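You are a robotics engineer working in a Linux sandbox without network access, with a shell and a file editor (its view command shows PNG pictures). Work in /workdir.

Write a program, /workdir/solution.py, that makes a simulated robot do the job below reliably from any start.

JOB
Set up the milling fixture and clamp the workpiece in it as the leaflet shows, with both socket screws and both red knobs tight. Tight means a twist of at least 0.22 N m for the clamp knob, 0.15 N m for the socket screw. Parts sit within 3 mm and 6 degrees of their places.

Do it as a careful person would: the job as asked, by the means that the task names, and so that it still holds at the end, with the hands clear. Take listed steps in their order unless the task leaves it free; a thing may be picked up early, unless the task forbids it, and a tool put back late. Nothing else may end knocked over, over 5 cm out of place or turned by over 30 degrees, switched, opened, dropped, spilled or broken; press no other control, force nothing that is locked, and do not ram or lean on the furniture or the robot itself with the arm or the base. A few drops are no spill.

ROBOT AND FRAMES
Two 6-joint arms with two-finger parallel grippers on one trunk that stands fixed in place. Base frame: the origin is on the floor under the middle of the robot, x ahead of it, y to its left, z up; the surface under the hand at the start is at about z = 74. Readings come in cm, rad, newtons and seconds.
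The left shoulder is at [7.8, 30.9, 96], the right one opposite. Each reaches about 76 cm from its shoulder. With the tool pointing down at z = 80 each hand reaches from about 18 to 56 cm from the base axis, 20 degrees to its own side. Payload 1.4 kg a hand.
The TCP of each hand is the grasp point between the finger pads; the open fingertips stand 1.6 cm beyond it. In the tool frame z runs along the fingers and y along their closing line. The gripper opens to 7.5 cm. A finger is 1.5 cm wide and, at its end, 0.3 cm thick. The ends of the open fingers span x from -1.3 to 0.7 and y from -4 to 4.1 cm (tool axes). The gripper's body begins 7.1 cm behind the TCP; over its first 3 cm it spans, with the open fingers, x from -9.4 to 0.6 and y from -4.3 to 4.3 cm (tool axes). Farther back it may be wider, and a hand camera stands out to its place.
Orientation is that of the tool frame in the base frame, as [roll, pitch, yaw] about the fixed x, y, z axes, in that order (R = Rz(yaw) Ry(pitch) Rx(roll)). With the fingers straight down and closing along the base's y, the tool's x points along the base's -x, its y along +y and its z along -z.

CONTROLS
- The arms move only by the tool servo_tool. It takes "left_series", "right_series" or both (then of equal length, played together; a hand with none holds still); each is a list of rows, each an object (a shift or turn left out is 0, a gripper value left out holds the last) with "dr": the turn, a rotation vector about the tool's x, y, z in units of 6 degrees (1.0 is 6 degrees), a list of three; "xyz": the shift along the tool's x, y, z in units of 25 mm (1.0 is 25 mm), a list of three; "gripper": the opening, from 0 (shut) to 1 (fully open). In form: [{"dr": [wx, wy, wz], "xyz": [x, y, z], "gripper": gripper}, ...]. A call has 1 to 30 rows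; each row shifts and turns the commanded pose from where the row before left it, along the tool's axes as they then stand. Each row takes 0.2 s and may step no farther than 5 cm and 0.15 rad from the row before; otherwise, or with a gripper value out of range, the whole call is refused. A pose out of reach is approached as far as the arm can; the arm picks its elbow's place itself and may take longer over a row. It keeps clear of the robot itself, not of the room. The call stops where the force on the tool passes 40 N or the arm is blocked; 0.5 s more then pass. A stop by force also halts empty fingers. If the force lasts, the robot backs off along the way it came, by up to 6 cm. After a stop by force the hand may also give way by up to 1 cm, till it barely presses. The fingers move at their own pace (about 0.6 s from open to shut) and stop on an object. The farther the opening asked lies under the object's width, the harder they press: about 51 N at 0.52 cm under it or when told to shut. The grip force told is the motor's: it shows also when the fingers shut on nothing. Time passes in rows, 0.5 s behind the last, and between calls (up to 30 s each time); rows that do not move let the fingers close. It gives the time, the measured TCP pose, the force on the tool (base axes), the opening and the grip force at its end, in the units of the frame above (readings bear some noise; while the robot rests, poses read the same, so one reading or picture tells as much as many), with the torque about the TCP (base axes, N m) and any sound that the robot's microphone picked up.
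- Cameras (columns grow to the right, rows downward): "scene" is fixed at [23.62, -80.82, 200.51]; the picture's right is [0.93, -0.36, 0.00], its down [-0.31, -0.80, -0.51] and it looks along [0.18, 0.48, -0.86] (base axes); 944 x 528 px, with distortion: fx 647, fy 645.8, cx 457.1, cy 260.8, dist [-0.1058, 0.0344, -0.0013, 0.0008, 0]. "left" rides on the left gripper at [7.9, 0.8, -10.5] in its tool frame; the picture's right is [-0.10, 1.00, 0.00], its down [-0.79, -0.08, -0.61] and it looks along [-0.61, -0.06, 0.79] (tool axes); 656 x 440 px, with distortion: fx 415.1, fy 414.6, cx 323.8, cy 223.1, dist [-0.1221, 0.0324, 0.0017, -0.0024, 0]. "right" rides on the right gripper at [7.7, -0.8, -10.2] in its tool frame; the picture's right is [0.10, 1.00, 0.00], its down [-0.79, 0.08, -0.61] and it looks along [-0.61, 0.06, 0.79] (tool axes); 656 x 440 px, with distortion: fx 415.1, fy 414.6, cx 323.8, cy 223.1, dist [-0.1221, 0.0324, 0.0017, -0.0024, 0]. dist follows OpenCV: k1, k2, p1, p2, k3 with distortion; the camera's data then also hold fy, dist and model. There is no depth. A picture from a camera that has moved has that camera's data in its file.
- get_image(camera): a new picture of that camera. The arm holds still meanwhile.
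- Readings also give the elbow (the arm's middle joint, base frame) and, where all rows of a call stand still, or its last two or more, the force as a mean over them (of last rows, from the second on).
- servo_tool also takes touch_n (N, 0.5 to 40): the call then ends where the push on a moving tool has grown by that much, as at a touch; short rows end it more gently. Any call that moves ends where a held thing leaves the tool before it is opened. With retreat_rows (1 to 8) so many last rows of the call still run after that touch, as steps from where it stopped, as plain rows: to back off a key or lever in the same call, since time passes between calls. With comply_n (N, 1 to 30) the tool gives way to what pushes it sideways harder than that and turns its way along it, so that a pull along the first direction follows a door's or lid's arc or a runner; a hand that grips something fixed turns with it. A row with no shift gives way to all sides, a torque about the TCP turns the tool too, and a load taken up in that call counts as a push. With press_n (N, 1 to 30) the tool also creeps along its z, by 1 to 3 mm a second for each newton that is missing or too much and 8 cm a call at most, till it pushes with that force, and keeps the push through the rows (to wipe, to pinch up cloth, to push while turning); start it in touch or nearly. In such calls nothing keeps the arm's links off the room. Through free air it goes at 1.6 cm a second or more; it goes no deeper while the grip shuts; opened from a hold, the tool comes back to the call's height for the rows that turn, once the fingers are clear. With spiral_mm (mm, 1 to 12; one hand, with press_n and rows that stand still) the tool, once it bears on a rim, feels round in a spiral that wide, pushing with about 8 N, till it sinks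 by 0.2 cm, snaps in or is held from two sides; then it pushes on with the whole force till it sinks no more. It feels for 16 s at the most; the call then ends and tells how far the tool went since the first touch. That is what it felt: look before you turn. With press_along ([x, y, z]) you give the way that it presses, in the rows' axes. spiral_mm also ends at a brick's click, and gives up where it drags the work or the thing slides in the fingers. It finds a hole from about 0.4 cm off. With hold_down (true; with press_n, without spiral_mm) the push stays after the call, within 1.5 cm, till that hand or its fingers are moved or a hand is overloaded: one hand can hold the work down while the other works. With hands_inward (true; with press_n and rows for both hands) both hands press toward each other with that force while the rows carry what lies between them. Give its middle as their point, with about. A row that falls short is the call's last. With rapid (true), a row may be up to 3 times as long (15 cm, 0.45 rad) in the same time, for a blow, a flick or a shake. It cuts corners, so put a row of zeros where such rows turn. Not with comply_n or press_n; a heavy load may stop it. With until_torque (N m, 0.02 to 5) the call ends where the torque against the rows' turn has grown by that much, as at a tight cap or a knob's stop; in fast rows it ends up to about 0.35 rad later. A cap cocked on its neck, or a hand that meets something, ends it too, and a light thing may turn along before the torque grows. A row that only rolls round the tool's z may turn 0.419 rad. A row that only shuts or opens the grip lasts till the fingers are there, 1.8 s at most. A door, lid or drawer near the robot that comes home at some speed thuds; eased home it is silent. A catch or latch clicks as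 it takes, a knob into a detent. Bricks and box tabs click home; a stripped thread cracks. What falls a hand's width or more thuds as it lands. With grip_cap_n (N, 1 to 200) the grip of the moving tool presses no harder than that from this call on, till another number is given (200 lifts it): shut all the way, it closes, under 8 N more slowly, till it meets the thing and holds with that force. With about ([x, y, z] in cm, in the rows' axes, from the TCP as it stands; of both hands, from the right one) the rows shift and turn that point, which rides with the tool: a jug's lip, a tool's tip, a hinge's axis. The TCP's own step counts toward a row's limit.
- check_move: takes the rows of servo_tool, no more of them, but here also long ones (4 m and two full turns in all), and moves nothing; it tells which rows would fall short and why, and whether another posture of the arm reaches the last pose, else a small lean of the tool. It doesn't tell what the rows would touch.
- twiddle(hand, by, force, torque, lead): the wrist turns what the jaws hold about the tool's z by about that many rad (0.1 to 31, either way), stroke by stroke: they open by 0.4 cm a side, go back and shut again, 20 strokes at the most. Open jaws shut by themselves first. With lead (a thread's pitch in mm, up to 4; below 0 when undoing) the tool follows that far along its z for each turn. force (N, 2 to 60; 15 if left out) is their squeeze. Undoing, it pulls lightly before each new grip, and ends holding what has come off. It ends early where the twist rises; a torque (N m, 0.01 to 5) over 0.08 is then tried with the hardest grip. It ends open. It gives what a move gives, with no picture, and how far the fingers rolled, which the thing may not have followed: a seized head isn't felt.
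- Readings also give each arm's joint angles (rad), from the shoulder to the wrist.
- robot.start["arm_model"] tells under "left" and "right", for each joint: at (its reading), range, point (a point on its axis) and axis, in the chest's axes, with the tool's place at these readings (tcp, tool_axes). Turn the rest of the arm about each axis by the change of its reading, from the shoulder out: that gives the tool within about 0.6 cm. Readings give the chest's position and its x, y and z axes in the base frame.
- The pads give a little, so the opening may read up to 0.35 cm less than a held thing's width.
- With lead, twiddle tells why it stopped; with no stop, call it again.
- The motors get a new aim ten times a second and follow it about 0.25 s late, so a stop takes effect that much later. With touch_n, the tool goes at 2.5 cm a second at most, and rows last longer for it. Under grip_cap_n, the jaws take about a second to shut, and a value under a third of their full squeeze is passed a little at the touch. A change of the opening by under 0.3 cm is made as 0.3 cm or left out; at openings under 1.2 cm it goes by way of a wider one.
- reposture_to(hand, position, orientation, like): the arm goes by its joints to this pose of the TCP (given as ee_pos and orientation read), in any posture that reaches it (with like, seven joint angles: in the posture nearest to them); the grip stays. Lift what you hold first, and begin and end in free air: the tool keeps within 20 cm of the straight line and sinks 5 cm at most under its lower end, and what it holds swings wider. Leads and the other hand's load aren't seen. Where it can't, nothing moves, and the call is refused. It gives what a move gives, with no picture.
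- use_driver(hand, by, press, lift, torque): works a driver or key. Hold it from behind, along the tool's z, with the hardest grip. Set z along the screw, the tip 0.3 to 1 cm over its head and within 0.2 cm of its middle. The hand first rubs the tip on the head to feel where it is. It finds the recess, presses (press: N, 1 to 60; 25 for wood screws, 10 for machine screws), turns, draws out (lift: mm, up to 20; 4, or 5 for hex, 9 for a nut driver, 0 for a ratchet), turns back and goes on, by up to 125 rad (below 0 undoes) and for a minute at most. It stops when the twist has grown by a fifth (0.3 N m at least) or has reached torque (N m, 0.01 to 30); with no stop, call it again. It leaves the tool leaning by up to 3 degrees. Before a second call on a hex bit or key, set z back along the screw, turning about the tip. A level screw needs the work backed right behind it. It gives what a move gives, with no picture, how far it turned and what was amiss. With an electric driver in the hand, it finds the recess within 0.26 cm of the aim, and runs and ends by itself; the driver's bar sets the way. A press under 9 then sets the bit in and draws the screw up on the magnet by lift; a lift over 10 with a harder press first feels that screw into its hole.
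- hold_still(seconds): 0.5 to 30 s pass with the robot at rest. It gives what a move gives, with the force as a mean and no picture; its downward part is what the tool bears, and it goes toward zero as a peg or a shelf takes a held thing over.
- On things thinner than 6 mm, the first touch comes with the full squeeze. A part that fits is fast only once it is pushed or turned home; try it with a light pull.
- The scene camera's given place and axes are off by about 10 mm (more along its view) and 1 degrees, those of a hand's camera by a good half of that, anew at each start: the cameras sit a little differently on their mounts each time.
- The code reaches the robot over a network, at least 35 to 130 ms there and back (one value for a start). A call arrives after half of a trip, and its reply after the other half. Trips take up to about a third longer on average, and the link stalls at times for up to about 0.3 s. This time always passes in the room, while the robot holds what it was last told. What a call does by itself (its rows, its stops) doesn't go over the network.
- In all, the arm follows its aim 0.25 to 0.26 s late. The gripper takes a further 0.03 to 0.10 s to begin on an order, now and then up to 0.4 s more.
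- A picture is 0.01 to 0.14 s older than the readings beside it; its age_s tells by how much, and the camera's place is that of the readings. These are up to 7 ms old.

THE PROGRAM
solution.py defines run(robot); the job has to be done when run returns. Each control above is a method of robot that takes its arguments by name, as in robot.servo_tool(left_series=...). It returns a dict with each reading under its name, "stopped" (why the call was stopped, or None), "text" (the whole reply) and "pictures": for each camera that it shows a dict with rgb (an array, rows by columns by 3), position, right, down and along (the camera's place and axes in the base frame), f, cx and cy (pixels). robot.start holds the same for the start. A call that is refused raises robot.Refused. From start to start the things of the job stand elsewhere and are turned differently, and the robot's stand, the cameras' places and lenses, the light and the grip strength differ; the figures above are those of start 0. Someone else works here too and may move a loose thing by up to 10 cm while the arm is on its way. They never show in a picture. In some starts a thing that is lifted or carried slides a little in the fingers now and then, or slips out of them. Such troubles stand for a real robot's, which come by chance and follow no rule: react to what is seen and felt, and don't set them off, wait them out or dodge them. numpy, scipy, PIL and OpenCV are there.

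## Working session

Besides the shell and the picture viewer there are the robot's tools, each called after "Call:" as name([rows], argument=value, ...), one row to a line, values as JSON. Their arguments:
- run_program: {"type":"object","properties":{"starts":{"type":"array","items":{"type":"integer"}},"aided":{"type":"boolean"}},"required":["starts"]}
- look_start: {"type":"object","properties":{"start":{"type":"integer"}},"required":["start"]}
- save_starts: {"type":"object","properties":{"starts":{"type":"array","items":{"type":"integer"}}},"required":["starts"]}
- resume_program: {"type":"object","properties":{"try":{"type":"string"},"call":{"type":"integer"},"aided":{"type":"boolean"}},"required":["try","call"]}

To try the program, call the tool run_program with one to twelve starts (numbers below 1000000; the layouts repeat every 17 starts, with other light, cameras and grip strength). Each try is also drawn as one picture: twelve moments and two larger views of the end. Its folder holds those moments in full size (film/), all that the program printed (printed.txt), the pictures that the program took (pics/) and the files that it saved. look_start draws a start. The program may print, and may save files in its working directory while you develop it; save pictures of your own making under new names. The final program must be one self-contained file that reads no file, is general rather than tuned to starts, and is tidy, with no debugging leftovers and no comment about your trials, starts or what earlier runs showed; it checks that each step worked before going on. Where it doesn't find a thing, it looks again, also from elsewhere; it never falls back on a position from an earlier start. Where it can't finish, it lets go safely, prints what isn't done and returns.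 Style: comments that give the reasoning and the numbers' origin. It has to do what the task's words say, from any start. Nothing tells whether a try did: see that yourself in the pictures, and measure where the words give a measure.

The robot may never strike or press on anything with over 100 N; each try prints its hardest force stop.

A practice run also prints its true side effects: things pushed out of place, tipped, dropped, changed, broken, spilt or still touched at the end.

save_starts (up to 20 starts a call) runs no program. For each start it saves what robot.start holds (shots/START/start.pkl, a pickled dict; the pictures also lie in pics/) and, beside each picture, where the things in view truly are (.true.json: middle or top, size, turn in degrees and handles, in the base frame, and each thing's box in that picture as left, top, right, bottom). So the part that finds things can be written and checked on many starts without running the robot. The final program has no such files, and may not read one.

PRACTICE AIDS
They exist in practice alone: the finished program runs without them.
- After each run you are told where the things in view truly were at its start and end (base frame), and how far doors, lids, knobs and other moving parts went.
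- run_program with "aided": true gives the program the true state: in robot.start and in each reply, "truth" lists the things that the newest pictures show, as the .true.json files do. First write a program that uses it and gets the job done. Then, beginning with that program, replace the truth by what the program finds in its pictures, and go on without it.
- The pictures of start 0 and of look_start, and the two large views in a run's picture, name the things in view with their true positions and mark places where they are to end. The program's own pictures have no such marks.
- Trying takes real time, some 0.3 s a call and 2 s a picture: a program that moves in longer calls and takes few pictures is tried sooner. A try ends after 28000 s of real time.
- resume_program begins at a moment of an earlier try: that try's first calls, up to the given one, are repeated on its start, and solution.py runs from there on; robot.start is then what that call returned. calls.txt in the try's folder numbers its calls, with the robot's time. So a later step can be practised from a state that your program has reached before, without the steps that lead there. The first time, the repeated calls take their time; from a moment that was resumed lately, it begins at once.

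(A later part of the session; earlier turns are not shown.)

```bash
cd /workdir; cat dev/src/78_moves*
```

```text
# --------------------------------------------------------------------------- planning a part's way to its seat

TAKE_GAPE, LEAVE_GAPE = 1.4, .7     # how much wider than the part the fingers are, coming and going
RELAY_COST = 6.


def hover(shape, T):
    """How far over its grip the hand looks at a part: with the fingertips well over its top."""
    return max(3.5, np.ptp(apply(T, shape.points)[:, 2]) + 1.2)


def toll(shape, T):
    """The cost of putting a part down: on a narrow foot it is easily knocked over."""
    return RELAY_COST + (T[..., 2, 2] > .9) * (3 * (shape.pieces[0].half[0] < .6) + 5 * (shape is SCREW))


def reach(arm, places):
    return norm((places - apply(arm.stand, [arm.chain.base]))[..., :2])


class Move:
    """An arm brings a thing from the pose `start` to `end`, which may be a seat's.

    `grip` is the tool's pose in the thing's frame, `width` the thing's between the fingers.
    """

    def __init__(self, thing, start, arm, grip, width, end, seat=None):
        self.thing, self.start, self.end, self.seat = thing, start, end, seat
        self.arm, self.grip, self.width = arm, grip, width


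class Slide(Move):
    """A fingertip slides a thing by a `stroke` over the table, its aim `press` cm too low."""

    def __init__(self, thing, arm, tool, opening, end, stroke, press):
        super().__init__(thing, thing.T, arm, inv(thing.T) @ tool, opening, end)
        self.stroke, self.press = stroke, press


class Stop:
    """A pose in which a part may be taken or left, with the cost of each arm's grips there."""

    def __init__(self, cell, shape, T, thing=None, seat=None):
        self.cell, self.shape, self.T, self.thing, self.seat = cell, shape, T, thing, seat
        self.own = np.concatenate([grips.costs for _ in cell.arms for grips in GRIPS[shape]])
        self.rate(bool(thing or seat))

    def rate(self, exactly, without=()):
        gape, rises = TAKE_GAPE, np.array([0, .7, 1]) * hover(self.shape, self.T)
        if self.seat:
            gape, rises = LEAVE_GAPE, np.linspace(0, self.seat.entry - self.T[2, 3] + 1, 3)
        rated = [stances(arm, grips, self.T, gape, self.cell.obstacles(arm, (self.thing, *without)) if exactly else None, rises)
                 for arm in self.cell.arms for grips in GRIPS[self.shape]]
        self.costs, self.twins = map(np.concatenate, zip(*rated))
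        self.exact = exactly

    def move(self, index, end=None, seat=None):
        """The move that starts here with one of the grips."""
        start = self.twins[index]
        for arm, grips in itertools.product(self.cell.arms, GRIPS[self.shape]):
            if index < len(grips.poses):
                return Move(self.thing, start, arm, grips.poses[index], grips.width, end, seat)
            index -= len(grips.poses)


def sources(cell, things, worst):
    """The stops at which things can be taken at a cost under `worst`; failing that, askew."""
    def usable(stops):
        for stop in stops:
            stop.costs[stop.costs > worst] = np.inf
        return [stop for stop in stops if np.isfinite(stop.costs).any()]

    return (usable([Stop(cell, thing.shape, thing.T, thing) for thing in things])
            or usable([Stop(cell, thing.shape, about(thing.middle, rot(ASKEW * axis)) @ thing.T, thing)
                       for thing in things if not thing.shape.folds and thing.shape is not WASHER
                       for axis in (circle(12) if abs(thing.T[2, 2]) > .9 else (.7 * EZ, -.7 * EZ))]))


def table_spots(cell, shape, step, without=()):
    """Places on the table that have room for a shape, and how much (up to 5 cm)."""
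    spots = corners(np.arange(-16, 18, step), np.arange(-50, 51, step), [TABLE])
    room = np.min([thing.distance(spots + .5 * EZ) for thing in cell.obstacles(cell.arms[0], without)], 0) - shape.radius
    rolling = (spots[:, 0] - (TABLE_MIDDLE - TABLE_HALF)[0]) / 2 - 2 if shape not in FLAT else np.inf      # toward the table's edge
    return spots[room > 1], np.minimum(np.minimum(room, rolling), 5)[room > 1]


def awkwardness(arm, places):
    """At about 39 cm from its shoulder a hand can lean the most ways."""
    return .25 * np.maximum(abs(reach(arm, places) - 39), 3)


def relay_spots(cell, shape):
    """Roomy places on the table: one handy for each arm, and two for both."""
    spots, room = table_spots(cell, shape, 1.)
    awkward, chosen = [awkwardness(arm, spots) for arm in cell.arms], []
    for bother in (*awkward, np.maximum(*awkward), np.maximum(*awkward)):
        chosen.append(spots[(room - bother).argmax()])
        room[norm(spots - chosen[-1]) < 5] = -np.inf
    return chosen


def plan(cell, seat, starts):
    """The first move of the cheapest way from one of the stops to a seat, or None.

    Where no single grip suits both ends, the part is put down in between, up to three times:
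    for the other arm, or to be turned. Those stops are rated roughly until a plan uses them.
    """
    shape = seat.shape
    goal, relays = Stop(cell, shape, seat.at(seat.lowest), starts[0].thing, seat), []
    if min((start.costs + goal.own + goal.costs).min() for start in starts) > RELAY_COST + 7:
        relays = [Stop(cell, shape, shape.resting(R, spot)) for spot in relay_spots(cell, shape) for R in shape.attitudes(15)]
    stops = [goal] + relays
    tolls = np.array([0] + [toll(shape, stop.T) for stop in relays])
    while True:
        costs = np.array([stop.costs for stop in stops])
        onward, after = np.r_[0, np.full(len(relays), np.inf)], np.zeros(len(stops), int)
        for _ in range(4):
            leave = costs + (tolls + onward)[:, None]       # the cost from leaving it there with each grip
            where, rest = leave.argmin(0), leave.min(0) + goal.own
            grip = (costs + rest).argmin(1)
            onward[1:], after[1:] = (costs + rest).min(1)[1:], where[grip][1:]
        start = min(starts, key=lambda start: (start.costs + rest).min())
        index = (start.costs + rest).argmin()
        if np.isinf(start.costs[index] + rest[index]):
            return None
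        chain = [where[index]]
        while chain[-1] and len(chain) < 5:
            chain.append(after[chain[-1]])
        rough = [stops[k] for k in chain if not stops[k].exact]
        if not rough:
            DEV['plan'] = f'cost {start.costs[index] + rest[index]:.1f} r{len(chain) - 1}'
            return start.move(index, stops[chain[0]].twins[index], stops[chain[0]].seat)
        for stop in rough:
            stop.rate(True, [start.thing])


def landings(cell, move):
    """Poses on the table in which a move's part can be left, held as it is; the best first, with their costs."""
    arm, shape = move.arm, move.thing.shape
    spots, room = table_spots(cell, shape, 3., [move.thing])
    lying = np.concatenate([twins(shape, shape.resting(R, np.zeros(3))) for R in shape.attitudes(15)])
    ends = shifted(lying, spots[:, None])
    tools = ends @ move.grip
    slack = np.minimum(*(arm.slack(arm.angles(shifted(tools, rise * EZ))) for rise in (0, hover(shape, lying[0]))))
    cost = ((np.min([awkwardness(either, spots) for either in cell.arms], 0) - room)[:, None] + toll(shape, lying)
            + np.where((slack > .04) & (tools[..., 2, 2] < -.3), .12 / np.maximum(slack, .04), np.inf))
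    best = cost.ravel().argsort()[:min(np.isfinite(cost).sum(), 1500)]
    if not len(best):
        return []
    ends, tools = ends.reshape(-1, 4, 4)[best], tools.reshape(-1, 4, 4)[best]
    balls, things = hand_balls(min(move.width + TAKE_GAPE, FULL_OPENING), move.width), cell.obstacles(arm, [move.thing])
    cost = cost.ravel()[best] + np.maximum(*(cramp(arm, shifted(tools, rise * EZ), balls, things) for rise in (.2, 2.5)))
    return [(cost[k], ends[k]) for k in cost.argsort() if np.isfinite(cost[k])]


def fetch(cell, starts):
    """A move that only brings a part to a handier place on the table, or None."""
    options = []
    for start in starts:
        costs = start.costs + start.own
        for index in costs.argsort()[:min(np.isfinite(costs).sum(), 40):8]:
            move = start.move(index)
            for cost, move.end in landings(cell, move)[:1]:
                options.append((cost + costs[index], move))
    DEV['plan'] = 'fetch'
    return min(options, key=lambda option: option[0], default=(0, None))[1]


def remoteness(cell, shape, T, things):
    """A rating of how hard a part is to get at, which also holds where it can't be gripped.

    It counts how far out the wrist has to be, with the hand leaning up to 50 degrees, and
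    how deep other things stand in the cone that the leaning hand fills.
    """
    tools = np.concatenate([(twins(shape, T)[:, None] @ grips.poses[::7]).reshape(-1, 4, 4) for grips in GRIPS[shape]])
    awry = np.maximum(tools[:, 2, 2] + .64, abs(tools[:, 2, 1]) - .1)
    wrists = apply(tools[awry <= max(awry.min(), 0)], [[0, 0, -20]])
    far, arm = min(((reach(arm, wrists).min(), arm) for arm in cell.arms), key=lambda x: x[0])
    back, lengths = unit(level(apply(arm.stand, [arm.chain.base])[0, :2] - T[:2, 3])), np.arange(4, 17, 2)
    cone = T[:3, 3] + np.outer(lengths, unit(back + EZ))
    return .4 * max(far, 38) - clearance(cone[None], .5 * lengths, things, -np.inf, 0)[0]


def dragged(thing, point, way, facing=None):
    """A thing's poses, cm by cm, while a point of it is taken straight along `way`.

    The table's friction acts near its rim, so it swings round like a trailer. On a side
    with the inward normal `facing`, a finger slips once its push slants by 35 degrees.
    """
    poses = [thing.T]
    for travelled in range(14):
        lever = level((point + travelled * way - apply(poses[-1], [thing.shape.middle])[0])[:2])
        swing = np.cross(lever, way)[2] / ((.8 * thing.shape.radius) ** 2 + lever @ lever)
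        if facing is not None:
            if unit(way - swing * np.cross(EZ, lever)) @ facing < .82:
                break
            facing = turn(2, swing) @ facing
        poses.append(shifted(about(point + travelled * way, turn(2, swing)) @ poses[-1], way))
    return poses


def shoves(thing):
    """Ways to slide a thing: price, spots for the fingertips, direction, pressure (cm) and the thing's poses.

    Pushing from behind is the surest. What is too far for that is hooked by its largest hole; so far
    out, the arm presses with only 1 to 2 N for each cm that its aim lies too low.
    """
    shape, points = thing.shape, apply(thing.T, thing.shape.points)
    sides = ConvexHull(points[:, :2]).equations
    for way in circle(24):
        for x, y, radius in shape.holes[:1] if shape in FLAT else ():
            point = apply(thing.T, [[x, y, shape.height]]) + max(radius - .8, 0) * way
            yield 3, point, way, 5 if shape is WORKPIECE else 2.2, dragged(thing, point[0], way)
        across = np.cross(EZ, way)
        for share in (-.6, 0, .6) if shape.radius > 3 else (0,):
            start = level(thing.middle[:2], TABLE) + share * ((points - thing.middle) @ across).max() * across
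            slopes = np.minimum(sides[:, :2] @ way[:2], -1e-9)
            depths = np.where(slopes < -1e-6, -sides @ [*start[:2], 1] / slopes, -np.inf)
            point, facing = start + depths.max() * way, -level(sides[depths.argmax(), :2])
            yield 0, point - np.outer([1, 1.7, 2.5], way), way, 0, dragged(thing, point, way, facing if shape.radius > 3 else None)


def sliding_grip(cell, arm, opening, thing, spots, end):
    """The cost, first pose and stroke of the hand whose lower fingertip goes best from one of the spots to `end`."""
    outward = thing.middle - apply(arm.stand, [arm.chain.base])[0]
    R = attitude(*corners(np.arctan2(outward[1], outward[0]) + rad(np.arange(-48, 49, 12)),
                          rad(np.r_[0:30:10, 30:66:4]), rad(np.arange(-120, 121, 15))).T)
    tools, strokes = pose(spots[:, None] - lowest_corner(R, opening), R).reshape(-1, 4, 4), np.repeat(end - spots, len(R), 0)
    stages = [shifted(tools, .2 * EZ + step) for step in (0, hover(thing.shape, thing.T) * EZ, strokes / 2, strokes)]
    slack = np.min([arm.slack(arm.angles(stage)) for stage in stages], 0)
    cost = .5 * norm(strokes) - .5 * norm(strokes[0]) + 2 + 2 * tools[:, 2, 2] + np.where(slack > .02, .08 / np.maximum(slack, .02), np.inf)
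    for k, stage in enumerate(stages):
        if (open := np.isfinite(cost)).any():
            cost[open] += cramp(arm, stage[open], hand_balls(opening), cell.obstacles(arm, [thing] * (k > 1))) / 2
    return cost.min(), tools[cost.argmin()], strokes[cost.argmin()]


def slide_plan(cell, thing):
    """A move that slides or turns a part on the table so that it is easier to take, or None."""
    shape, things, options = thing.shape, cell.obstacles(cell.arms[0], [thing]), []
    for price, spots, way, press, poses in shoves(thing):
        X = apply(np.array(poses), shape.skin[::3])
        room = np.minimum(clearance(X, np.zeros(X.shape[1]), things, -np.inf, 4), (TABLE_HALF - abs(X[..., :2] - TABLE_MIDDLE)).min((1, 2)) - 5)
        free = np.cumprod(room >= np.minimum(room[0] + .15 * np.arange(len(room)) - .3, 1.2)).sum() - 1
        lengths = (8, 14) if press else (3, 6, 9, 14)        # a hook needs some way to take hold
        for length in {min(length, free) for length in lengths if free >= lengths[0]}:
            been = sum(norm(gap(poses[length], T) * [1, 1, 0, 8, 8, 8]) < 3 for T in cell.slid_from)
            rating = price + remoteness(cell, shape, poses[length], things) - .4 * room[length] + .05 * length + 3 * been
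            options.append((rating, spots, spots[0] + (length + .5) * way, press, poses[length]))
    moves = []
    for rating, spots, end, press, T in sorted(options, key=lambda option: option[0]):
        if len(moves) > 25 or any(total < rating + 3 for total, _ in moves):
            break
        for arm in cell.arms:
            # An open finger reaches round a tall thing, beside the hand; a hook takes the shut ones.
            for opening in (0,) if press else (0, FULL_OPENING):
                cost, tool, stroke = sliding_grip(cell, arm, opening, thing, spots, end)
                if np.isfinite(cost):
                    ease = min(Stop(cell, shape, T, thing).costs.min(), 10)
                    moves.append((rating + cost + ease + 2 * bool(opening), Slide(thing, arm, tool, opening, T, stroke, press)))
                    break
    DEV['plan'] = 'slide %.1f' % min([m[0] for m in moves], default=0)
    return min(moves, key=lambda option: option[0], default=(0, None))[1]
```

```bash
cd /workdir; cat dev/src/80_hands*
```

```text
# --------------------------------------------------------------------------- taking and placing parts

def nearest_twin(shape, T, like):
    """Of the poses that look like T, the one that is turned least from `like`."""
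    if shape.folds and not (shape is KNOB and T[2, 3] > 4):     # on its stud a knob may be turned anyhow
        copies = twins(shape, T)
        return copies[(copies[:, :3, :3] * like[:3, :3]).sum((1, 2)).argmax()]
    axis = np.cross(like[:3, 2], T[:3, 2])
    return pose(T[:3, 3], rot(unit(axis) * np.arctan2(norm(axis), like[:3, 2] @ T[:3, 2])) @ like[:3, :3])


def levelled(thing):
    """The thing's pose, turned about its middle into the nearest way in which it can rest."""
    R = thing.T[:3, :3]
    if thing.shape.folds:
        up = max((rest[2] for rest in thing.shape.rests), key=lambda up: up @ R[2])
    else:
        height = min((rest[2, 2] for rest in thing.shape.rests), key=lambda z: abs(z - R[2, 2]))
        up = np.r_[unit(R[2, :2]) * np.sqrt(max(1 - height ** 2, 0)), height]
    axis = np.cross(R @ up, EZ)
    return about(thing.middle, rot(unit(axis) * np.arcsin(min(norm(axis), 1)))) @ thing.T


def at_height(view, thing, z):
    """A fitted thing's pose, levelled and moved along the line of sight till its underside is at z."""
    sight = thing.middle - view.camera[:3, 3]
    return shifted(levelled(thing), sight * (z + thing.shape.middle[2] - thing.middle[2]) / sight[2])


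def block_hole(block, seat):
    """The block's hole that belongs to a screw's seat, as the block lies."""
    holes = apply(block.T, level(np.array(BLOCK.holes)[:, :2]))
    return holes[norm(holes - seat.T[:3, 3]).argmin(), :2]


def believable(shape):
    """The least quality of a true fit; bare steel shows poorly."""
    return .33 if shape.colour == "steel" else .45


class Hands(Cell):
    """Takes loose parts and puts them down or into their seats."""

    def __init__(self, robot):
        super().__init__(robot)
        self.marks = list(self.studs)       # the things whose places are exact

    def others(self, thing):
        return [other for other in self.things if other is not thing]

    def register(self, view, near, guide=None):
        """Mend a view on the fixed things or, if it is given, on a loose guide alone."""
        marks = [guide] if guide else self.marks
        return register(view, marks, [other for other in self.others(self.plate) if other not in marks], near, not guide)

    def sight(self, view, thing):
        """The quality and the best fit of a loose thing in a close view."""
        if self.plate.distance(thing.middle[None])[0] < 5:
            self.register(view, thing.middle)
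        others = self.others(thing)
        fits = recognise(view, thing, 2, support(thing.middle, others), others)
        LOG('sight', thing.shape.name, view.arm.side, DEV['plan'], f'lean {np.degrees(np.arccos(-view.tool[2,2])):.0f}', 'q', np.array([f[0] for f in fits[:3]]), 'off', fits[0][1].middle - thing.middle, view=view, things=[fits[0][1]])
        return fits[0]

    def reach_down(self, arm, T):
        """From over a grip's pose, bring the open fingers down round the part."""
        tips = apply(T, [[0, 0, 1.3]])[0]
        now = lambda: apply(arm.tool(), [[0, 0, 1.3]])[0]
        over = shifted(T, EZ * (now()[2] - tips[2] - .4))
        for _ in range(3):
            if norm(gap(over, arm.tool())[:2]) > .25:
                arm.slide(over)
        arm.slide(shifted(T, .8 * EZ))
        arm.poise(T, tips, .6, .11, .05)
        for _ in range(3):
            if now()[2] > tips[2] + .12:
                arm.lower(now(), tips[2] - .05)

    def find_again(self, move):
        """Look at a move's thing from over its grip; gives the grip's pose, or None if the plan no longer holds."""
        arm, thing, shape = move.arm, move.thing, move.thing.shape
        over = shifted(move.start @ move.grip, hover(shape, thing.T) * EZ)
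        self.approach(arm, over)
        quality, seen = self.sight(arm.look(), thing)
        if quality < believable(shape):     # from so near, much of it may be out of the picture
            quality, seen = self.sight(self.close_look(thing.middle, min(shape.radius, 5)), thing)
            if quality < believable(shape):
                self.ghosts.append(thing)
                self.look_for(thing)
                return None
            self.approach(arm, over)
        planned, thing.T = thing.T, levelled(seen)
        start = nearest_twin(shape, thing.T, planned) @ inv(planned) @ move.start
        off, T = gap(start, move.start), start @ move.grip
        if norm(off[:3]) < 1 and norm(off[3:]) < .2 and arm.slack(arm.angles(T)) > .015:
            return T
        arm.failures.append(move.start @ move.grip)     # so that it isn't always seen from this side
        return None

    def take(self, move):
        """Pick a move's thing up; tells whether the hand has it."""
        arm = move.arm
        arm.grip(move.width + TAKE_GAPE)
        if (T := self.find_again(move)) is None:
            return False
        self.reach_down(arm, T)
        miss = gap(inv(T) @ arm.tool(), np.eye(4))
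        arm.grip(0)
        LOG('  grip miss', miss[:3], 'opening', arm.opening)
        if not move.width - .5 < arm.opening < move.width + .45:
            arm.failures.append(T)
            arm.grip(max(arm.opening, move.width) + .5)
            arm.grip(move.width + TAKE_GAPE)
            self.rise(arm, hover(move.thing.shape, move.start))
            return False
        arm.held, arm.width = move.thing, move.width
        arm.grasp = inv(nudged(np.eye(4), miss * [1, 0, 1, 0, 1, 0])) @ inv(move.grip)
        self.rise(arm, 3.5)
        return True

    def shove(self, move):
        """Slide a move's thing over the table, and see where it has got to."""
        arm, thing = move.arm, move.thing
        arm.grip(move.width)
        if (T := self.find_again(move)) is None:
            return
        self.slid_from.append(thing.T)
        self.reach_down(arm, shifted(T, .3 * EZ))
        low = shifted(T, -move.press * EZ)
        if move.press:
            arm.lower(arm.tool()[:3, 3], low[2, 3])
        LOG('  pressed', gap(arm.tool(), T)[:3], arm.force)
        arm.goal = arm.angles(low)
        arm.follow(arm.line(shifted(low, move.stroke + unit(move.stroke) * move.press / 2), .5))
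        LOG('  slid', move.stroke, gap(arm.tool(), T)[:3], arm.force, 'want', move.end[:2, 3], np.degrees(gap(move.end, move.start)[5]))
        thing.T = move.end
        self.rise(arm, 4)
        self.look_for(thing)

    def rise(self, arm, height):
        arm.goal = arm.q
        path = arm.line(shifted(arm.tool(), height * EZ), .6)
        if arm.slack(path).min() < .02:
            path = arm.chain.raised(arm.goal, np.linspace(0, height, 5)[1:])
        arm.follow(path)
        arm.resync()

    def inspect(self, arm, seat=None, guide=None):
        """Look at the part in the hand and, over a seat, at the plate."""
        view, thing = arm.look(), arm.held
        thing.T = view.tool @ arm.grasp
        share, grasp = fit_in_hand(view, thing.shape, arm.grasp, in_front(view, thing, self.things))
        change = gap(grasp, arm.grasp) * [1, 1, 1, 57, 57, 57]
        if share > .4:
            arm.grasp = grasp
        thing.T = view.tool @ arm.grasp
        fit = self.register(view, seat.at(seat.entry)[:3, 3], guide) if seat else (0, 0)
        thing.T = view.tool @ arm.grasp
        LOG(f'  hand {share:.2f}', change[[0, 2, 4]], f'reg {fit[0]} {fit[1]:.2f}', arm.shift, 'at', thing.T[:3, 3] - seat.at(seat.entry)[:3, 3] if seat else '', view=view, things=[thing] + ([guide] if guide else self.marks if seat else []))
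        return view

    def let_go(self, arm, height):
        """Open as wide as there is room for, so that the rising fingers don't brush the part."""
        thing, arm.held = arm.held, None
        arm.step(np.zeros(6))
        tool, things = shifted(arm.tool(), .3 * EZ)[None], self.obstacles(arm, [thing])
        gapes = [gape for gape in (2.2, 1.4) if cramp(arm, tool, hand_balls(min(arm.width + gape, FULL_OPENING)), things)[0] < 2]
        arm.grip(arm.width + .3)        # a part that is let go at once, under strain, jumps
        arm.grip(arm.width + max(gapes, default=LEAVE_GAPE))
        self.rise(arm, height)

    def lay_down(self, move):
        arm, thing = move.arm, move.thing
        self.approach(arm, shifted(move.end @ inv(arm.grasp), 1.3 * EZ))
        self.inspect(arm)
        end = nearest_twin(thing.shape, move.end, thing.T)
        arm.poise(end @ inv(arm.grasp), end[:3, 3], .8, .3, .1)
        arm.lower(arm.part()[:3, 3], end[2, 3] - .4)
        thing.T = arm.part()
        LOG('  laid', gap(thing.T, end))
        thing.T = shifted(levelled(thing), EZ * (end[2, 3] - thing.T[2, 3]))
        self.let_go(arm, hover(thing.shape, thing.T))

    def line_up(self, arm, seat, place, guide):
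        """Poise the held part over a place; it is looked at again if it had far to go."""
        # The arc slants. A screw takes it half and half, or it would drag the loose block along.
        # The camera may look along a screw and misjudge its height, so it hovers higher.
        depth, height = (.25, 1.5) if seat.shape is SCREW else (.1, .8)
        for _ in range(3):
            self.inspect(arm, seat, guide)
            before = arm.part()
            entry = nearest_twin(seat.shape, pose(level(place, seat.entry - depth), seat.T[:3, :3]), before)
            arm.poise(entry @ inv(arm.grasp), entry[:3, 3], height, yaw=.012 if seat.shape.folds in (1, 2) else .05)
            LOG('  poise', *DEV['poise'])
            moved = gap(arm.part(), before)
            if norm(moved[:2]) < .8 and norm(moved[3:]) < .07:
                return

    def sink(self, arm, seat):
        """Lower the poised part into its guide; tells whether it is down."""
        height = lambda: arm.part()[2, 3]
        inside = lambda: height() < max(seat.entry - .35, seat.release + .2)
        arm.lower(arm.part()[:3, 3], max(seat.entry - .7, seat.aim))
        # On a rim, the part is rubbed round till it finds its way; so it is where it jams.
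        for size in (.03, .045):
            LOG('  probe', arm.part()[:3, 3] - seat.at(seat.entry)[:3, 3], arm.force)
            if inside():
                break
            arm.wiggle(size)
        if not inside():
            return False
        if height() > seat.release + .15:
            arm.slide(shifted(arm.tool(), EZ * (seat.aim - height())), learn=False)
            for size in (.04, .07):
                LOG('  down', arm.part()[:3, 3] - seat.at(seat.release)[:3, 3], arm.force)
                if height() < seat.release + .3:
                    break
                arm.step(np.zeros(6))       # pressed hard, it would not stir
                arm.wiggle(size)
                arm.slide(shifted(arm.tool(), EZ * (seat.aim - height())), learn=False)
        # A part that slides up between the fingers feels the same as one that goes in.
        self.inspect(arm)
        return (height() < max(seat.entry - min(1, (seat.entry - seat.release) / 2), seat.release + .45)
                and (seat.shape is BLOCK or norm((arm.part() - seat.T)[:2, 3]) < .55))

    def sink_screw(self, arm, seat, place):
        """Let the poised screw down into the block's hole at `place`; tells whether it may drop from there.

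        It is never pressed: it would tip in the fingers, and the loose block with it. So it goes
        down by stairs, the wrist taking back the slant of each.
        """
        tip = lambda: arm.part()[:3, 3]

        def stair(place):
            aim = level(place, max(tip()[2] - .25, seat.release))
            arm.poise(shifted(arm.tool(), aim - tip()), aim, 0, .08, .2)
            arm.lower(tip(), max(tip()[2] - .6, seat.release))
            LOG('  stair', DEV['poise'][0], tip() - level(seat.T[:2, 3]), arm.force, BOTH(seat))

        arm.lower(tip(), seat.entry - .5)
        LOG('  probe', tip() - level(seat.T[:2, 3]), arm.force, BOTH(seat))
        heights = [np.inf, np.inf, tip()[2]]
        while heights[-1] > seat.release + .3:
            if heights[-1] > heights[-3] - .2:
                # It stands on the block's top, which tells how far it truly sticks out of the fingers.
                arm.grasp = arm.grasp @ pose(EZ * np.clip(seat.entry - tip()[2], -.5, .5))
                return False
            stair(place)
            heights.append(tip()[2])
        for _ in range(3):      # deep in the block, it can draw that to its place
            self.inspect(arm, seat)
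            if norm((tip() - seat.T[:3, 3])[:2]) < .17:
                break
            stair(seat.T[:2, 3])
        return arm.part()[2, 2] > .97

    def square_up(self, arm, seat):
        """Nothing guides the block. But once it stands on the plate, a picture tells its place exactly."""
        for _ in range(3):
            view, block = self.inspect(arm, seat), arm.held
            block.T = shifted(block.T, (at_height(view, block, 0) - levelled(block))[:3, 3])
            arm.grasp, goal = inv(view.tool) @ block.T, nearest_twin(BLOCK, seat.T, block.T)
            off = gap(block.T, goal)
            LOG('  square', off[:3], np.degrees(off[5]))
            if norm(off[:2]) < .11 and abs(off[5]) < rad(1.7):
                return
            self.rise(arm, 1)
            arm.poise(goal @ inv(arm.grasp), goal[:3, 3], .8, yaw=.012)
            arm.lower(arm.part()[:3, 3], seat.aim)

    def insert(self, move, guide):
        """Bring the held part down into its seat and let it go; a screw goes through the block, its `guide`."""
        arm, thing, seat = move.arm, move.thing, move.seat
        place = block_hole(guide, seat) if guide else seat.T[:2, 3]
        over = seat.entry + (2 if seat.shape is SCREW else 1.4)
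        self.approach(arm, shifted(move.end, level(place, over) - move.end[:3, 3]) @ inv(arm.grasp))
        for offset in (0, 0, .25, -.25, .45):       # cm along the line of sight, which the camera judges worst
            aim = place + offset * unit((arm.tool() @ arm.eye)[:2, 3] - place)
            self.line_up(arm, seat, aim, guide)
            if self.sink_screw(arm, seat, aim) if guide else self.sink(arm, seat):
                break
            self.rise(arm, max(over - .3 - arm.part()[2, 3], .5))
        else:
            raise Trouble(f"the {thing.shape.name} won't go in")
        if seat.shape is BLOCK:
            self.square_up(arm, seat)
        thing.T = nearest_twin(thing.shape, seat.at(seat.start), arm.part())
        self.let_go(arm, seat.entry - seat.release + 2)
        if guide: LOG('  let go', BOTH(seat))

    def put_aside(self, arm):
        """Lay the held part on the table, wherever its grip allows."""
        move = Move(arm.held, arm.part(), arm, inv(arm.grasp), arm.width, None)
        for _, move.end in landings(self, move)[:100:10]:
            try:
                return self.lay_down(move)
            except Dropped:
                raise
            except Trouble:
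                if not arm.held:
                    return
        raise Trouble(f"there is nowhere to put the {move.thing.shape.name}")

    def is_seated(self, seat, thing):
        """Whether pictures show the thing in its seat: one from where the hand is, in doubt two more.

        It is fitted at the seat's height, so one that stands too high shows as shifted. A guided
        part is either in its guide or far off; the block has only the pictures to go by.
        """
        shape, others, T, recognised = thing.shape, self.others(thing), thing.T, False
        for elevation in (1.4, 1.3, 1.2) if shape is BLOCK else (None, 1., .7):
            view = self.close_look(thing.middle, min(shape.radius, 4), elevation) if elevation else self.working.look()
            self.register(view, thing.middle)
            quality, seen = recognise(view, Thing(shape, T), 0, (), others)[0]
            seen.T = at_height(view, seen, T[2, 3])
            off = gap(nearest_twin(shape, seen.T, T), T)
            LOG('  check', quality, off[:2], np.degrees(off[5]), view=view, things=[seen])
            if quality > believable(shape):
                thing.T = seen.T if shape in (BLOCK, STRAP) else T
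                if norm(off[:2]) < (.25 if shape is BLOCK else .45) and (abs(off[5]) < rad(3.5) or shape.folds not in (1, 2)):
                    return True
                thing.T, recognised = seen.T, True
        if recognised:
            return False
        # It was felt to go in. If pictures show it nowhere else either, it is merely hard to see.
        found = [other for other in self.look_for(thing) if other.shape is shape]
        if all(norm(other.middle - thing.middle) < 1.5 for other in found):
            self.things = [other for other in self.things if other not in found] + [thing]
            return True
        return False

    def locate_block(self, block):
        """See where the block lies on the plate, as work on a screw may push it; tells whether it lies there at all."""
        for elevation in (1.4, 1.2):
            view = self.close_look(block.middle, 4, elevation)
            self.register(view, block.middle)
            quality, seen = recognise(view, block, 2, [0], self.others(block))[0]
            LOG('  block', quality, seen.T[:2, 3] - TAPPED_HOLES.mean(0), seen.T[2, 2], view=view, things=[seen])
            if quality > believable(BLOCK) and seen.T[2, 2] > .9:
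                block.T = at_height(view, seen, 0)
                return True
        return False

    def look_for(self, thing):
        """Forget a thing that isn't where it was, and search as far as it may have been moved or have rolled."""
        self.things.remove(thing)
        known = len(self.things)
        self.search(thing.middle, 12)
        return self.things[known:]
```

```bash
cd /workdir; cat dev/src/85_turn* dev/src/90_job*; cat dev/rec.py dev/e13.py dev/build.sh dev/lg.sh
```

```text
# --------------------------------------------------------------------------- screwing down

PITCH = .125                                # M8
TURNS = {SCREW: 4, KNOB: 5.8}               # from the thread's start till the part bears
TIGHT = {SCREW: .15, KNOB: .22}             # N m, as the task asks
RUNNING = .06                               # N m that the wrist's own friction shows while it rolls
WIDEST = {SCREW: 1.3, KNOB: 3.6}
HEADINGS = rad(np.arange(180, -180, -6))    # clockwise, seen from above


def turning_grip(place, lean):
    """A tool pose on the upright axis through a place, with the lowest finger corner at its height."""
    R = attitude(0, lean)
    T = pose(place - R @ [np.clip(lean * .7, -.3, .3), 0, 1.2], R)
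    return shifted(T, EZ * (place[2] - apply(T, [[.7 if lean >= 0 else -.7, 0, 1.6]])[0, 2]))


def swept(place, tool, angles):
    """A tool pose turned about the upright axis through a place."""
    return np.array([about(place, R) for R in turn(2, angles)]) @ tool


def longest_run(good):
    """The first and last heading of the longest stretch over which `good` holds; it is circular."""
    first = good.argmin()
    runs = [list(run) for ok, run in itertools.groupby(range(first, first + len(good)), lambda k: good[k % len(good)]) if ok]
    return HEADINGS[0] + (HEADINGS[1] - HEADINGS[0]) * np.array(max(runs, key=len, default=[0]))[[0, -1]]


class Turner(Hands):
    """Turns screws and knobs in strokes. The hand may lean: it swings round their axis as a whole."""

    def sweep(self, arm, seat, tool, drop=0.):
        """The headings between which the hand can swing round a seat's part, there and `drop` cm lower."""
        balls = hand_balls(WIDEST[seat.shape] + TAKE_GAPE, WIDEST[seat.shape] - .4 * (seat.shape is KNOB))
        tools = swept(seat.T[:3, 3], tool, HEADINGS)
        good = np.min([arm.slack(arm.angles(shifted(tools, z * EZ))) for z in (1.5, -drop)], 0) > .08
        if good.any():
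            good[good] = cramp(arm, shifted(tools[good], -drop * EZ), balls, self.obstacles(arm, [seat.part])) < 2.5
        return longest_run(good)

    def best_sweep(self, seat, z, drop):
        """The arm, its first pose and the angle of the longest stroke, with the fingertips at the height z."""
        options = []
        for arm, lean in itertools.product(self.arms, rad(np.arange(-24, 43, 6))):
            tool = turning_grip(level(seat.T[:2, 3], z), lean)
            first, last = self.sweep(arm, seat, tool, drop)
            options.append(((first - last) * (1 - .4 * abs(lean - .1)) * (1 + .1 * (arm is self.working)),
                            arm, swept(seat.T[:3, 3], tool, [first])[0], first - last))
        _, arm, tool, angle = max(options, key=lambda option: option[0])
        if angle < .3:
            raise Trouble(f"there is no room to turn the {seat.shape.name}")
        return arm, tool, angle

    def stroke(self, arm, seat, angle, press=0.):
        """Swing the hand clockwise round a seat, its aim `press` cm too low; gives the twists felt (N m).

        The robot's own stop on torque is misled by the arm's friction, so the twist is read
        between short pieces. It grows by 0.75 N m a radian once the part bears. Fingers slip
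        on a screw's head at about 0.3 N m; a knob is left when it has 1.5 times what is asked.
        """
        place, tool, arm.goal = seat.T[:3, 3], shifted(arm.tool(), -press * EZ), arm.q
        done, twists = 0, [0]
        while done < angle - .05 and not (seat.shape is KNOB and twists[-1] > 1.5 * TIGHT[KNOB]):
            piece = min(angle - done, 2 if seat.turns < TURNS[seat.shape] - 1 else .4 if seat.shape is KNOB else .8)
            if arm.follow(arm.angles(swept(place, tool, -done - np.linspace(0, piece, int(piece / .115) + 2)[1:]))):
                break
            done += piece
            seat.turns += seat.caught * piece / (2 * np.pi)
            twists.append(arm.torque[2] + np.cross(arm.tool()[:3, 3] - place, arm.force)[2] / 100 - RUNNING)
        return twists

    def catch(self, arm, seat, angle):
        """Turn the part in the hand a little, pressing it; a light pull then tells whether the thread has it."""
        start = arm.tool()
        self.stroke(arm, seat, angle, 1.5)
        before = arm.tool()
        arm.slide(shifted(before, .7 * EZ), learn=False)
        caught = arm.tool()[2, 3] < min(before[2, 3] + .25, start[2, 3] + .6)
        LOG('  pull', before[2, 3] - start[2, 3], arm.tool()[2, 3] - before[2, 3], arm.force, caught)
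        arm.slide(shifted(before, -.1 * EZ), learn=False)
        if not caught:
            arm.lower(arm.tool()[:3, 3], start[2, 3] - .4)
        return caught

    def screw_in(self, seat):
        """Turn a seat's screw or knob till its thread has caught, and on till it is tight."""
        shape, place = seat.shape, seat.T[:3, 3]
        # The fingertips follow the knob's rim down; at a screw they stay just over the block.
        z, drop = (seat.start + 1, seat.start - place[2]) if shape is KNOB else (BLOCK.height + .2, 0)
        arm, first, angle = self.best_sweep(seat, z, drop)
        LOG('sweep', shape.name, arm.side, f'{np.degrees(angle):.0f} lean {np.degrees(np.arccos(-first[2,2])):.0f}')
        arm.grip(WIDEST[shape] + TAKE_GAPE)
        self.approach(arm, shifted(first, 2 * EZ))
        self.register(arm.look(), place + z * EZ)
        twists, misses = [0, 0], 0
        while True:
            tool = shifted(first, -min(seat.turns * PITCH, drop) * EZ)
            self.reach_down(arm, tool)
            held = -.7 < arm.grip(0) - WIDEST[shape] < .2
            swung = lambda: wrap(-gap(arm.tool(), tool)[5] - 2.5) + 2.5
            if held and not seat.caught:
                seat.caught = self.catch(arm, seat, min(angle, .8))
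            if held and seat.caught:
                twists += (own := self.stroke(arm, seat, angle - swung()))
                LOG(f'  stroke {seat.turns:.1f} o {arm.opening:.2f}', np.array(own[1:]))
            misses += not (held and seat.caught and arm.opening > .5)
            twist = sorted(twists)[-1 if shape is KNOB else -2]     # slipping fingers give a rougher reading
            finished = twist > (1.5 if shape is KNOB else 1.3) * TIGHT[shape]
            arm.step(np.zeros(6))
            if not seat.caught:
                arm.grip(WIDEST[shape] + .3)
            arm.grip(WIDEST[shape] + TAKE_GAPE)
            if finished or misses > 7 or seat.turns > 2 * TURNS[shape]:
                break
            self.rise(arm, .9)
            arm.follow(arm.angles(swept(place, shifted(tool, .9 * EZ), np.linspace(-swung(), 0, int(abs(swung()) / .125) + 2))))
            if not held:
                self.register(arm.look(), place + z * EZ)
        self.rise(arm, 3)
        if not seat.caught or twist < TIGHT[shape]:
            raise Trouble(f"the {shape.name} " + ("isn't tight" if seat.caught else "doesn't catch its thread"))
        seat.part.T = seat.T


# --------------------------------------------------------------------------- the job

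class Job(Turner):
    def __init__(self, robot):
        super().__init__(robot)
        self.seats = [seat for step in leaflet_steps() for seat in step]
        DEV['cell'] = self
        self.done = []                      # the seats whose parts are in and, if threaded, tight

    def loose(self, shape):
        return [thing for thing in self.things if thing.shape is shape and all(seat.part is not thing for seat in self.seats)]

    def look_around(self):
        views = self.get_bearings()
        KEEP('views', (self, views))
        self.things.append(find_leaflet(views))
        self.things += survey(views, self.things, TABLE_MIDDLE, TABLE_HALF)
        self.surveyed = True

    def next_move(self, seat, attempt):
        """A move toward filling a seat, or None. What can hardly be gripped where it lies is slid elsewhere first."""
        # One that lies on the plate is in the way there, so it goes first.
        for loose in (self.astray(seat.shape)[:1], self.loose(seat.shape)):
            for worst in (7 + attempt, np.inf) if loose else ():
                if (starts := sources(self, loose, worst)) and (move := plan(self, seat, starts) or fetch(self, starts)):
                    return move
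                for thing in loose:
                    steady = thing.shape in FLAT or abs(thing.T[2, 2]) < .9        # what stands would topple
                    if (steady or np.isinf(worst)) and (move := slide_plan(self, thing)):
                        return move
        return None

    def look_again(self, shape, everywhere):
        """Nothing of a kind is found or within reach: perhaps the pictures have misled."""
        for thing in self.loose(shape):
            self.look_for(thing)
        if everywhere or not self.loose(shape):
            self.search(TABLE_MIDDLE, 70)
        if not self.loose(shape):
            self.ghosts = []

    def carry_out(self, move):
        """Make a move; tells whether that has filled its seat."""
        arm, thing = move.arm, move.thing
        try:
            try:
                if isinstance(move, Slide):
                    self.shove(move)
                elif self.take(move):
                    if not move.seat:
                        self.lay_down(move)
                    else:
                        self.insert(move, self.seats[0].part if thing.shape is SCREW else None)
                        return self.is_seated(move.seat, thing)
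            except Dropped:
                raise
            except Trouble as trouble:
                LOG('TROUBLE', trouble)
                arm.failures.append((move.end if arm.held else move.start) @ move.grip)
                self.rise(arm, 2)
                if arm.held:
                    self.put_aside(arm)
        except Dropped as trouble:
            LOG('TROUBLE', trouble)
            thing.T, arm.held = arm.part(), None
            self.rise(arm, 3)
            self.look_for(thing)
        return False

    def fill(self, seat):
        looks = 0
        for attempt in range(24):
            if not (move := self.next_move(seat, attempt)):
                if (looks := looks + 1) > 4:
                    raise Trouble(f"the {seat.shape.name} is " + ("out of reach" if self.loose(seat.shape) else "not found"))
                self.look_again(seat.shape, looks > 2)
                continue
            if self.carry_out(move):
                seat.part = move.thing
                if seat.shape in (PIN, BUTTON, POST, WORKPIECE):
                    self.marks.append(move.thing)
            if seat.shape is SCREW and move.seat and not self.block_is_usable():
                raise Upset("the setting block doesn't stay in its place")
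            if seat.part:
                return
        raise Trouble(f"the {seat.shape.name} couldn't be fitted")

    def block_is_usable(self):
        """Whether each screw that is in goes through the block, and the others could draw it to its place."""
        return self.locate_block(self.seats[0].part) and all(
            norm(block_hole(self.seats[0].part, seat) - seat.T[:2, 3]) < (.7 if seat.part else 2) for seat in self.seats[1:3])

    def mount_block(self):
        """The block and both screws, which keep it from swinging while one of them is tightened."""
        for _ in range(4):
            try:
                for seat in self.seats[:3]:
                    if not seat.part:
                        checkpoint(self, seat.shape.name)
                        self.fill(seat)
                return
            except Upset as trouble:
                LOG('TROUBLE', trouble)
                for seat in self.seats[:3]:
                    seat.part = None
                self.clear_plate(SCREW)
        raise Trouble("the setting block doesn't stay in its place")

    def astray(self, shape):
        """The loose things of a kind that are on the plate."""
        return [thing for thing in self.loose(shape) if self.plate.distance(thing.middle[None])[0] < thing.middle[2] + .1]

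    def clear_plate(self, shape):
        for _ in range(8):
            if move := fetch(self, sources(self, self.astray(shape), np.inf)):
                self.carry_out(move)

    def tighten(self, seat):
        """Screw a seat's part tight. One whose thread doesn't catch is set in anew."""
        for last in (False, False, True):
            try:
                return self.screw_in(seat)
            except Trouble as trouble:
                LOG('TROUBLE', trouble)
                if last:
                    raise
                self.rise(self.working, 3)
            if not seat.caught:
                part, seat.part = seat.part, None
                self.look_for(part)
                self.fill(seat)

    def work(self):
        """The leaflet's steps, in their order."""
        self.mount_block()
        for seat in self.seats:
            if seat in self.done:
                continue
            if not seat.part:
                checkpoint(self, seat.shape.name)
                self.fill(seat)
            if seat.shape in TIGHT:
                checkpoint(self, 'turn')
                self.tighten(seat)
            self.done.append(seat)

    def stand_clear(self):
        """Put down what a hand still holds, and take the hand away from the work."""
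        if arm := self.working:
            with contextlib.suppress(Trouble):
                if arm.held:
                    self.put_aside(arm)
            with contextlib.suppress(Trouble):
                self.park(arm)

    def report(self):
        missing = [("tighten" if seat.part else "fit") + " the " + seat.shape.name for seat in self.seats if seat not in self.done]
        print("Not done: " + ", ".join(missing) if missing else "The fixture is set up and the workpiece is clamped.")


def run(robot):
    job = Job(robot)
    try:
        job.look_around()
        job.work()
    except (Trouble, robot.Refused) as trouble:
        print("Giving up:", trouble)
    finally:
        checkpoint(job, 'end')
        job.stand_clear()
        job.report()
import pickle, time, os, sys, traceback, io
np.set_printoptions(precision=2, suppress=True, linewidth=200)
class Rec:
    """dev only: logs replies"""
    def __init__(self, robot, first=0):
        self.r=robot; self.Refused=robot.Refused; self.start=robot.start; self.log=[]; self.last=robot.start; self.first=first; self.pics=0; DEV['robot']=self
    def __getattr__(self, name):
        if name.startswith('__') or name in ('r','log'): raise AttributeError(name)
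        def call(**k):
            try: x=getattr(self.r,name)(**k)
            except self.Refused as e:
                self.log.append((name,k,'REFUSED '+str(e))); LOG('REFUSED',name,e); raise
            y={a:b for a,b in x.items() if a!='pictures'}
            y['pictures']={c:{a:b for a,b in p.items() if a!='rgb'} for c,p in (x.get('pictures') or {}).items()}
            self.log.append((name,k,y))
            if 't' in x: self.last=x
            self.reply=x
            if x.get('stopped'): LOG('    STOPPED',x['stopped'])
            return x
        return call
    @property
    def n(self): return self.first+sum(not isinstance(x[2],str) for x in self.log)
    def dump(self):
        pickle.dump((dict(self.start),self.log),open('log.pkl','wb')); open('dev.txt','w').write('\n'.join(DEV['lines'])+'\n')
DEV={'lines':[],'robot':None,'pic':0}
def _names():
    out={}
    for k,v in globals().items():
        if isinstance(v,Shape) or (isinstance(v,type) and v.__module__==Shape.__module__): out[id(v)]=k
    return out
def dumps(x):
    names=_names(); f=io.BytesIO()
    class P(pickle.Pickler):
        def persistent_id(self,o):
            if isinstance(o,Rec): return 'ROBOT'
            if isinstance(o,View): o.__dict__.pop('image',None); o.__dict__.pop('open',None)
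            return names.get(id(o))
    P(f).dump(x); return f.getvalue()
def loads(b,robot=None):
    class U(pickle.Unpickler):
        def persistent_load(self,k): return robot if k=='ROBOT' else globals()[k]
    return U(io.BytesIO(b)).load()
def checkpoint(x,tag=''):
    n=DEV['robot'].n; open(f'ck_{n}.pkl','wb').write(dumps(x)); LOG(f'== ck {n} {tag}')
def LOG(*a,view=None,things=()):
    r=DEV['robot']
    if r is None: return
    line=f"{r.n:4d} {r.last.get('t',0):6.0f} "+' '.join(f'{x:.2f}' if isinstance(x,float) else str(x) for x in a)
    if view is not None:
        DEV['pic']+=1; tr=TRUTH(things[0]) if things else None
        if tr is not None: line+=f" ERR{(things[0].middle-tr[0]).round(2)} y{tr[1]:.0f} t{tr[2]:.0f}"; view.truth=tr
        line+=f" #{DEV['pic']}"
        im=cv2.resize(view.rgb,None,fx=2,fy=2,interpolation=cv2.INTER_CUBIC); im=(255*(im/255.)**.7).astype(np.uint8)
        for t in things:
            for u,v in shown_edges(view,t)[1]*2+.5: im[max(int(v),0):int(v)+2,max(int(u),0):int(u)+2]=(255,0,255)
        u,v=(view.project([things[0].middle])[0]*2).astype(int) if things else view.size
        u,v=np.clip(u,260,im.shape[1]-260),np.clip(v,220,im.shape[0]-220)
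        im=np.ascontiguousarray(im[v-220:v+220,u-260:u+260]); cv2.putText(im,f"#{DEV['pic']}",(5,20),0,.7,(255,255,0),2)
        cv2.imwrite(f"o_{DEV['pic']}.jpg",im[:,:,::-1])
        open(f"v_{DEV['pic']}.pkl",'wb').write(dumps((view,things)))
    DEV['lines'].append(line)
def guarded(robot,f):
    try: f()
    except Exception as e: LOG(traceback.format_exc()[-900:]); print(repr(e))
    finally: robot.dump()
def KEEP(name,x):
    if DEV['robot'] is not None: open(f"{name}_{DEV['robot'].n}.pkl",'wb').write(dumps(x))
def resumed(robot,run,n):
    robot=Rec(robot,n); c=loads(open(f'/workdir/runs/{run}/ck_{n}.pkl','rb').read(),robot); DEV['cell']=c; return robot,c
ORIGIN={0:(47,-5),1:(47,5),2:(42,-15),3:(52,-10),4:(42,-10),5:(42,-5),6:(52,-5),7:(47,-10),8:(47,-15),9:(52,0),10:(47,-5),11:(47,5),12:(52,-10),14:(52,-10),13:(42,-5),15:(42,0),16:(47,0)}
def TRUTH(thing):
    """true middle (plate frame), yaw, tilt of the nearest thing of that kind"""
    r=DEV['robot']; t=r.reply.get('truth') if r and hasattr(r,'log') and r.log else None
    if not t: return None
    t=t['things'] if isinstance(t,dict) else t
    c=DEV.get('cell'); o=-c.arms[0].stand[:3,:3].T@c.arms[0].stand[:3,3]
    o=min((np.r_[x-.3,y,76] for x,y in ORIGIN.values()),key=lambda p:norm(p-o))
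    own=[(np.array(x['centre'])-o,x['yaw'],x['tilt']) for x in t if x['name'].split()[-1]==thing.shape.name.split()[-1] and ('block' not in x['name'] or x['name']==thing.shape.name)]
    return min(own,key=lambda x:norm(x[0]-thing.middle)) if own else None
def auto(robot,*options):
    """resume from whichever (run, call) has this start's readings"""
    for run,n in options:
        st,log=pickle.load(open(f'/workdir/runs/{run}/log.pkl','rb')); rs=[x[2] for x in log if not isinstance(x[2],str)]
        first=int(open(f'/workdir/runs/{run}/dev.txt').read().split()[-1]) if 0 else 0
        if any('t' in r and abs(r['t']-robot.start['t'])<.3 and norm(np.subtract(r['left_ee_pos'],robot.start['left_ee_pos']))+norm(np.subtract(r['right_ee_pos'],robot.start['right_ee_pos']))<.5 for r in rs if 't' in robot.start): return resumed(robot,run,n)
    raise KeyError(list(robot.start))
def BOTH(seat):
    """true screw and block, from the seat"""
    a=TRUTH(Thing(SCREW,seat.at(.3))); b=TRUTH(Thing(BLOCK,pose(level(TAPPED_HOLES.mean(0)))))
    s=f'S{a[0]-level(seat.T[:2,3])-1.5*EZ}t{a[2]:.0f}' if a else ''
    return s+(f' B{(b[0]-level(TAPPED_HOLES.mean(0),.8))}y{wrap(b[1]-90,180):.0f}t{b[2]:.0f}' if b else '')
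def KEEP(name,x):
    if DEV['robot'] is not None and name=='search' and DEV.setdefault('kept',0)<4: DEV['kept']+=1; open(f"{name}_{DEV['robot'].n}.pkl",'wb').write(dumps(x))
_run=run
def run(robot):
    if robot.start.get('t',1)==0:
        robot=Rec(robot); return guarded(robot,lambda:_run(robot))
    robot,c=resumed(robot,*eval(open('/workdir/dev/from.txt').read()))
    def job():
        c.work(); checkpoint(c,'end'); c.stand_clear(); c.report()
    guarded(robot,job)
#!/bin/bash
cd /workdir; cat dev/src/*.py "$@" > solution.py; cat dev/src/*.py dev/rec.py > dev/sol.py; python3 -m py_compile solution.py
#!/bin/bash
# dev/lg.sh RUN [from-call] [to-call]
awk -v a=${2:-0} -v b=${3:-99999} '($1+0>=a && $1+0<=b)' /workdir/runs/$1/dev.txt | sed -E 's/array//g; s/np.float64//g; s/ +/ /g; s/\[ /[/g; s/([^0-9])0\./\1./g; s/ \]/]/g' | cut -c1-${W:-170}
```

```bash
cd /workdir; W=150 dev/lg.sh 038_start40 560 1000 | head -70; ls runs/038_start40 | grep -v -E '^(o_|v_)' 
```

```text
 562 1003 grip miss [-.07 -.03 .] opening 1.16
 568 1015 hand .63 [.02 -.17 2.55] reg 0 .00 [-. -. -.] at ERR[-.24 -.2 .37] y-3 t81 #44
 570 1018 laid [.3 .01 .33 -.01 -.01 .]
 579 1032 sight socket screw right cost 6.7 r0 lean 38 q [.77 .77 .44] off [-.1 .26 .09] ERR[-.32 -.03 .18] y-3 t82 #45
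 584 1040 grip miss [-.1 .04 .13] opening 1.16
 589 1052 hand .76 [.17 -.1 .78] reg 147 .86 [-.02 .13 .03] at [-.62 .11 1.6] ERR[-.08 -.07 .1] y-75 t1 #46
 592 1056 poise 3 [-.04 -.02] [-.6 -.3 -.] 1.83
 594 1058 hand .79 [-. .02 -1.9] reg 140 .81 [-.02 .17 .02] at [.42 .36 1.56] ERR[-.07 -.08 .06] y-75 t2 #47
 601 1066 poise 7 [-.04 .01] [.6 .1 -.1] 1.84
 602 1069 probe [-.2 .03 .99] [-1. -1.3 .9] S[-.1 . .9]t2 B[-. .1 -.]y-2t0
 608 1076 stair 5 [-.01 .09 .56] [-2.1 -1.2 .7] S[.1 .1 .5]t2 B[.1 .1 -.]y1t0
 610 1078 hand .76 [-. -.01 -.06] reg 144 .68 [.08 .19 -.01] at [.1 .08 -1.08] ERR[. -.04 .02] y-75 t2 #48
 615 1085 let go S[-. . -.1]t0 B[-.1 -.1 -.]y-2t0
 617 1086 check .65 [. .] .00 ERR[. . -.] y-105 t0 #49
 620 1091 block .87 [-.01 -.01] 1.00 ERR[.09 .09 -.07] y88 t0 #50
 625 1103 sight socket screw right fetch lean 36 q [.68 .62 .46] off [-.05 -.04 .04] ERR[-.05 -.04 .04] y-105 t0 #51
 631 1114 grip miss [-.09 -.1 -.18] opening 1.04
 633 1118 STOPPED stopped in row 8 (right hand): the held thing left the tool; the commanded pose is now the measured one
 633 1118 TROUBLE the socket screw slipped out of the fingers
 648 1140 survey 
 654 1164 sight socket screw left fetch lean 35 q [.59 .53 .45] off [-.06 .02 .04] ERR[-.06 .02 .04] y-174 t0 #52
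 662 1178 grip miss [.63 -.02 .24] opening .00
 673 1204 sight socket screw right fetch lean 41 q [.62 .58 .47] off [-.01 -.13 -.03] ERR[-.07 -.11 .01] y139 t0 #53
 682 1218 grip miss [.18 -.05 .02] opening 1.20
 685 1224 STOPPED stopped in row 10 (right hand): the held thing left the tool; the commanded pose is now the measured one
 685 1224 TROUBLE the socket screw slipped out of the fingers
 700 1244 survey 
 703 1255 block .75 [.08 -.09] 1.00 ERR[-.03 -. .04] y89 t0 #54
 703 1255 == ck 703 socket screw
 833 1440 survey 
 961 1634 survey 
calls.txt
ck_132.pkl
ck_225.pkl
ck_298.pkl
ck_463.pkl
ck_527.pkl
ck_703.pkl
dev.txt
film
film.png
log.pkl
pics
printed.txt
search_165.pkl
search_325.pkl
search_549.pkl
search_648.pkl
solution.py
```

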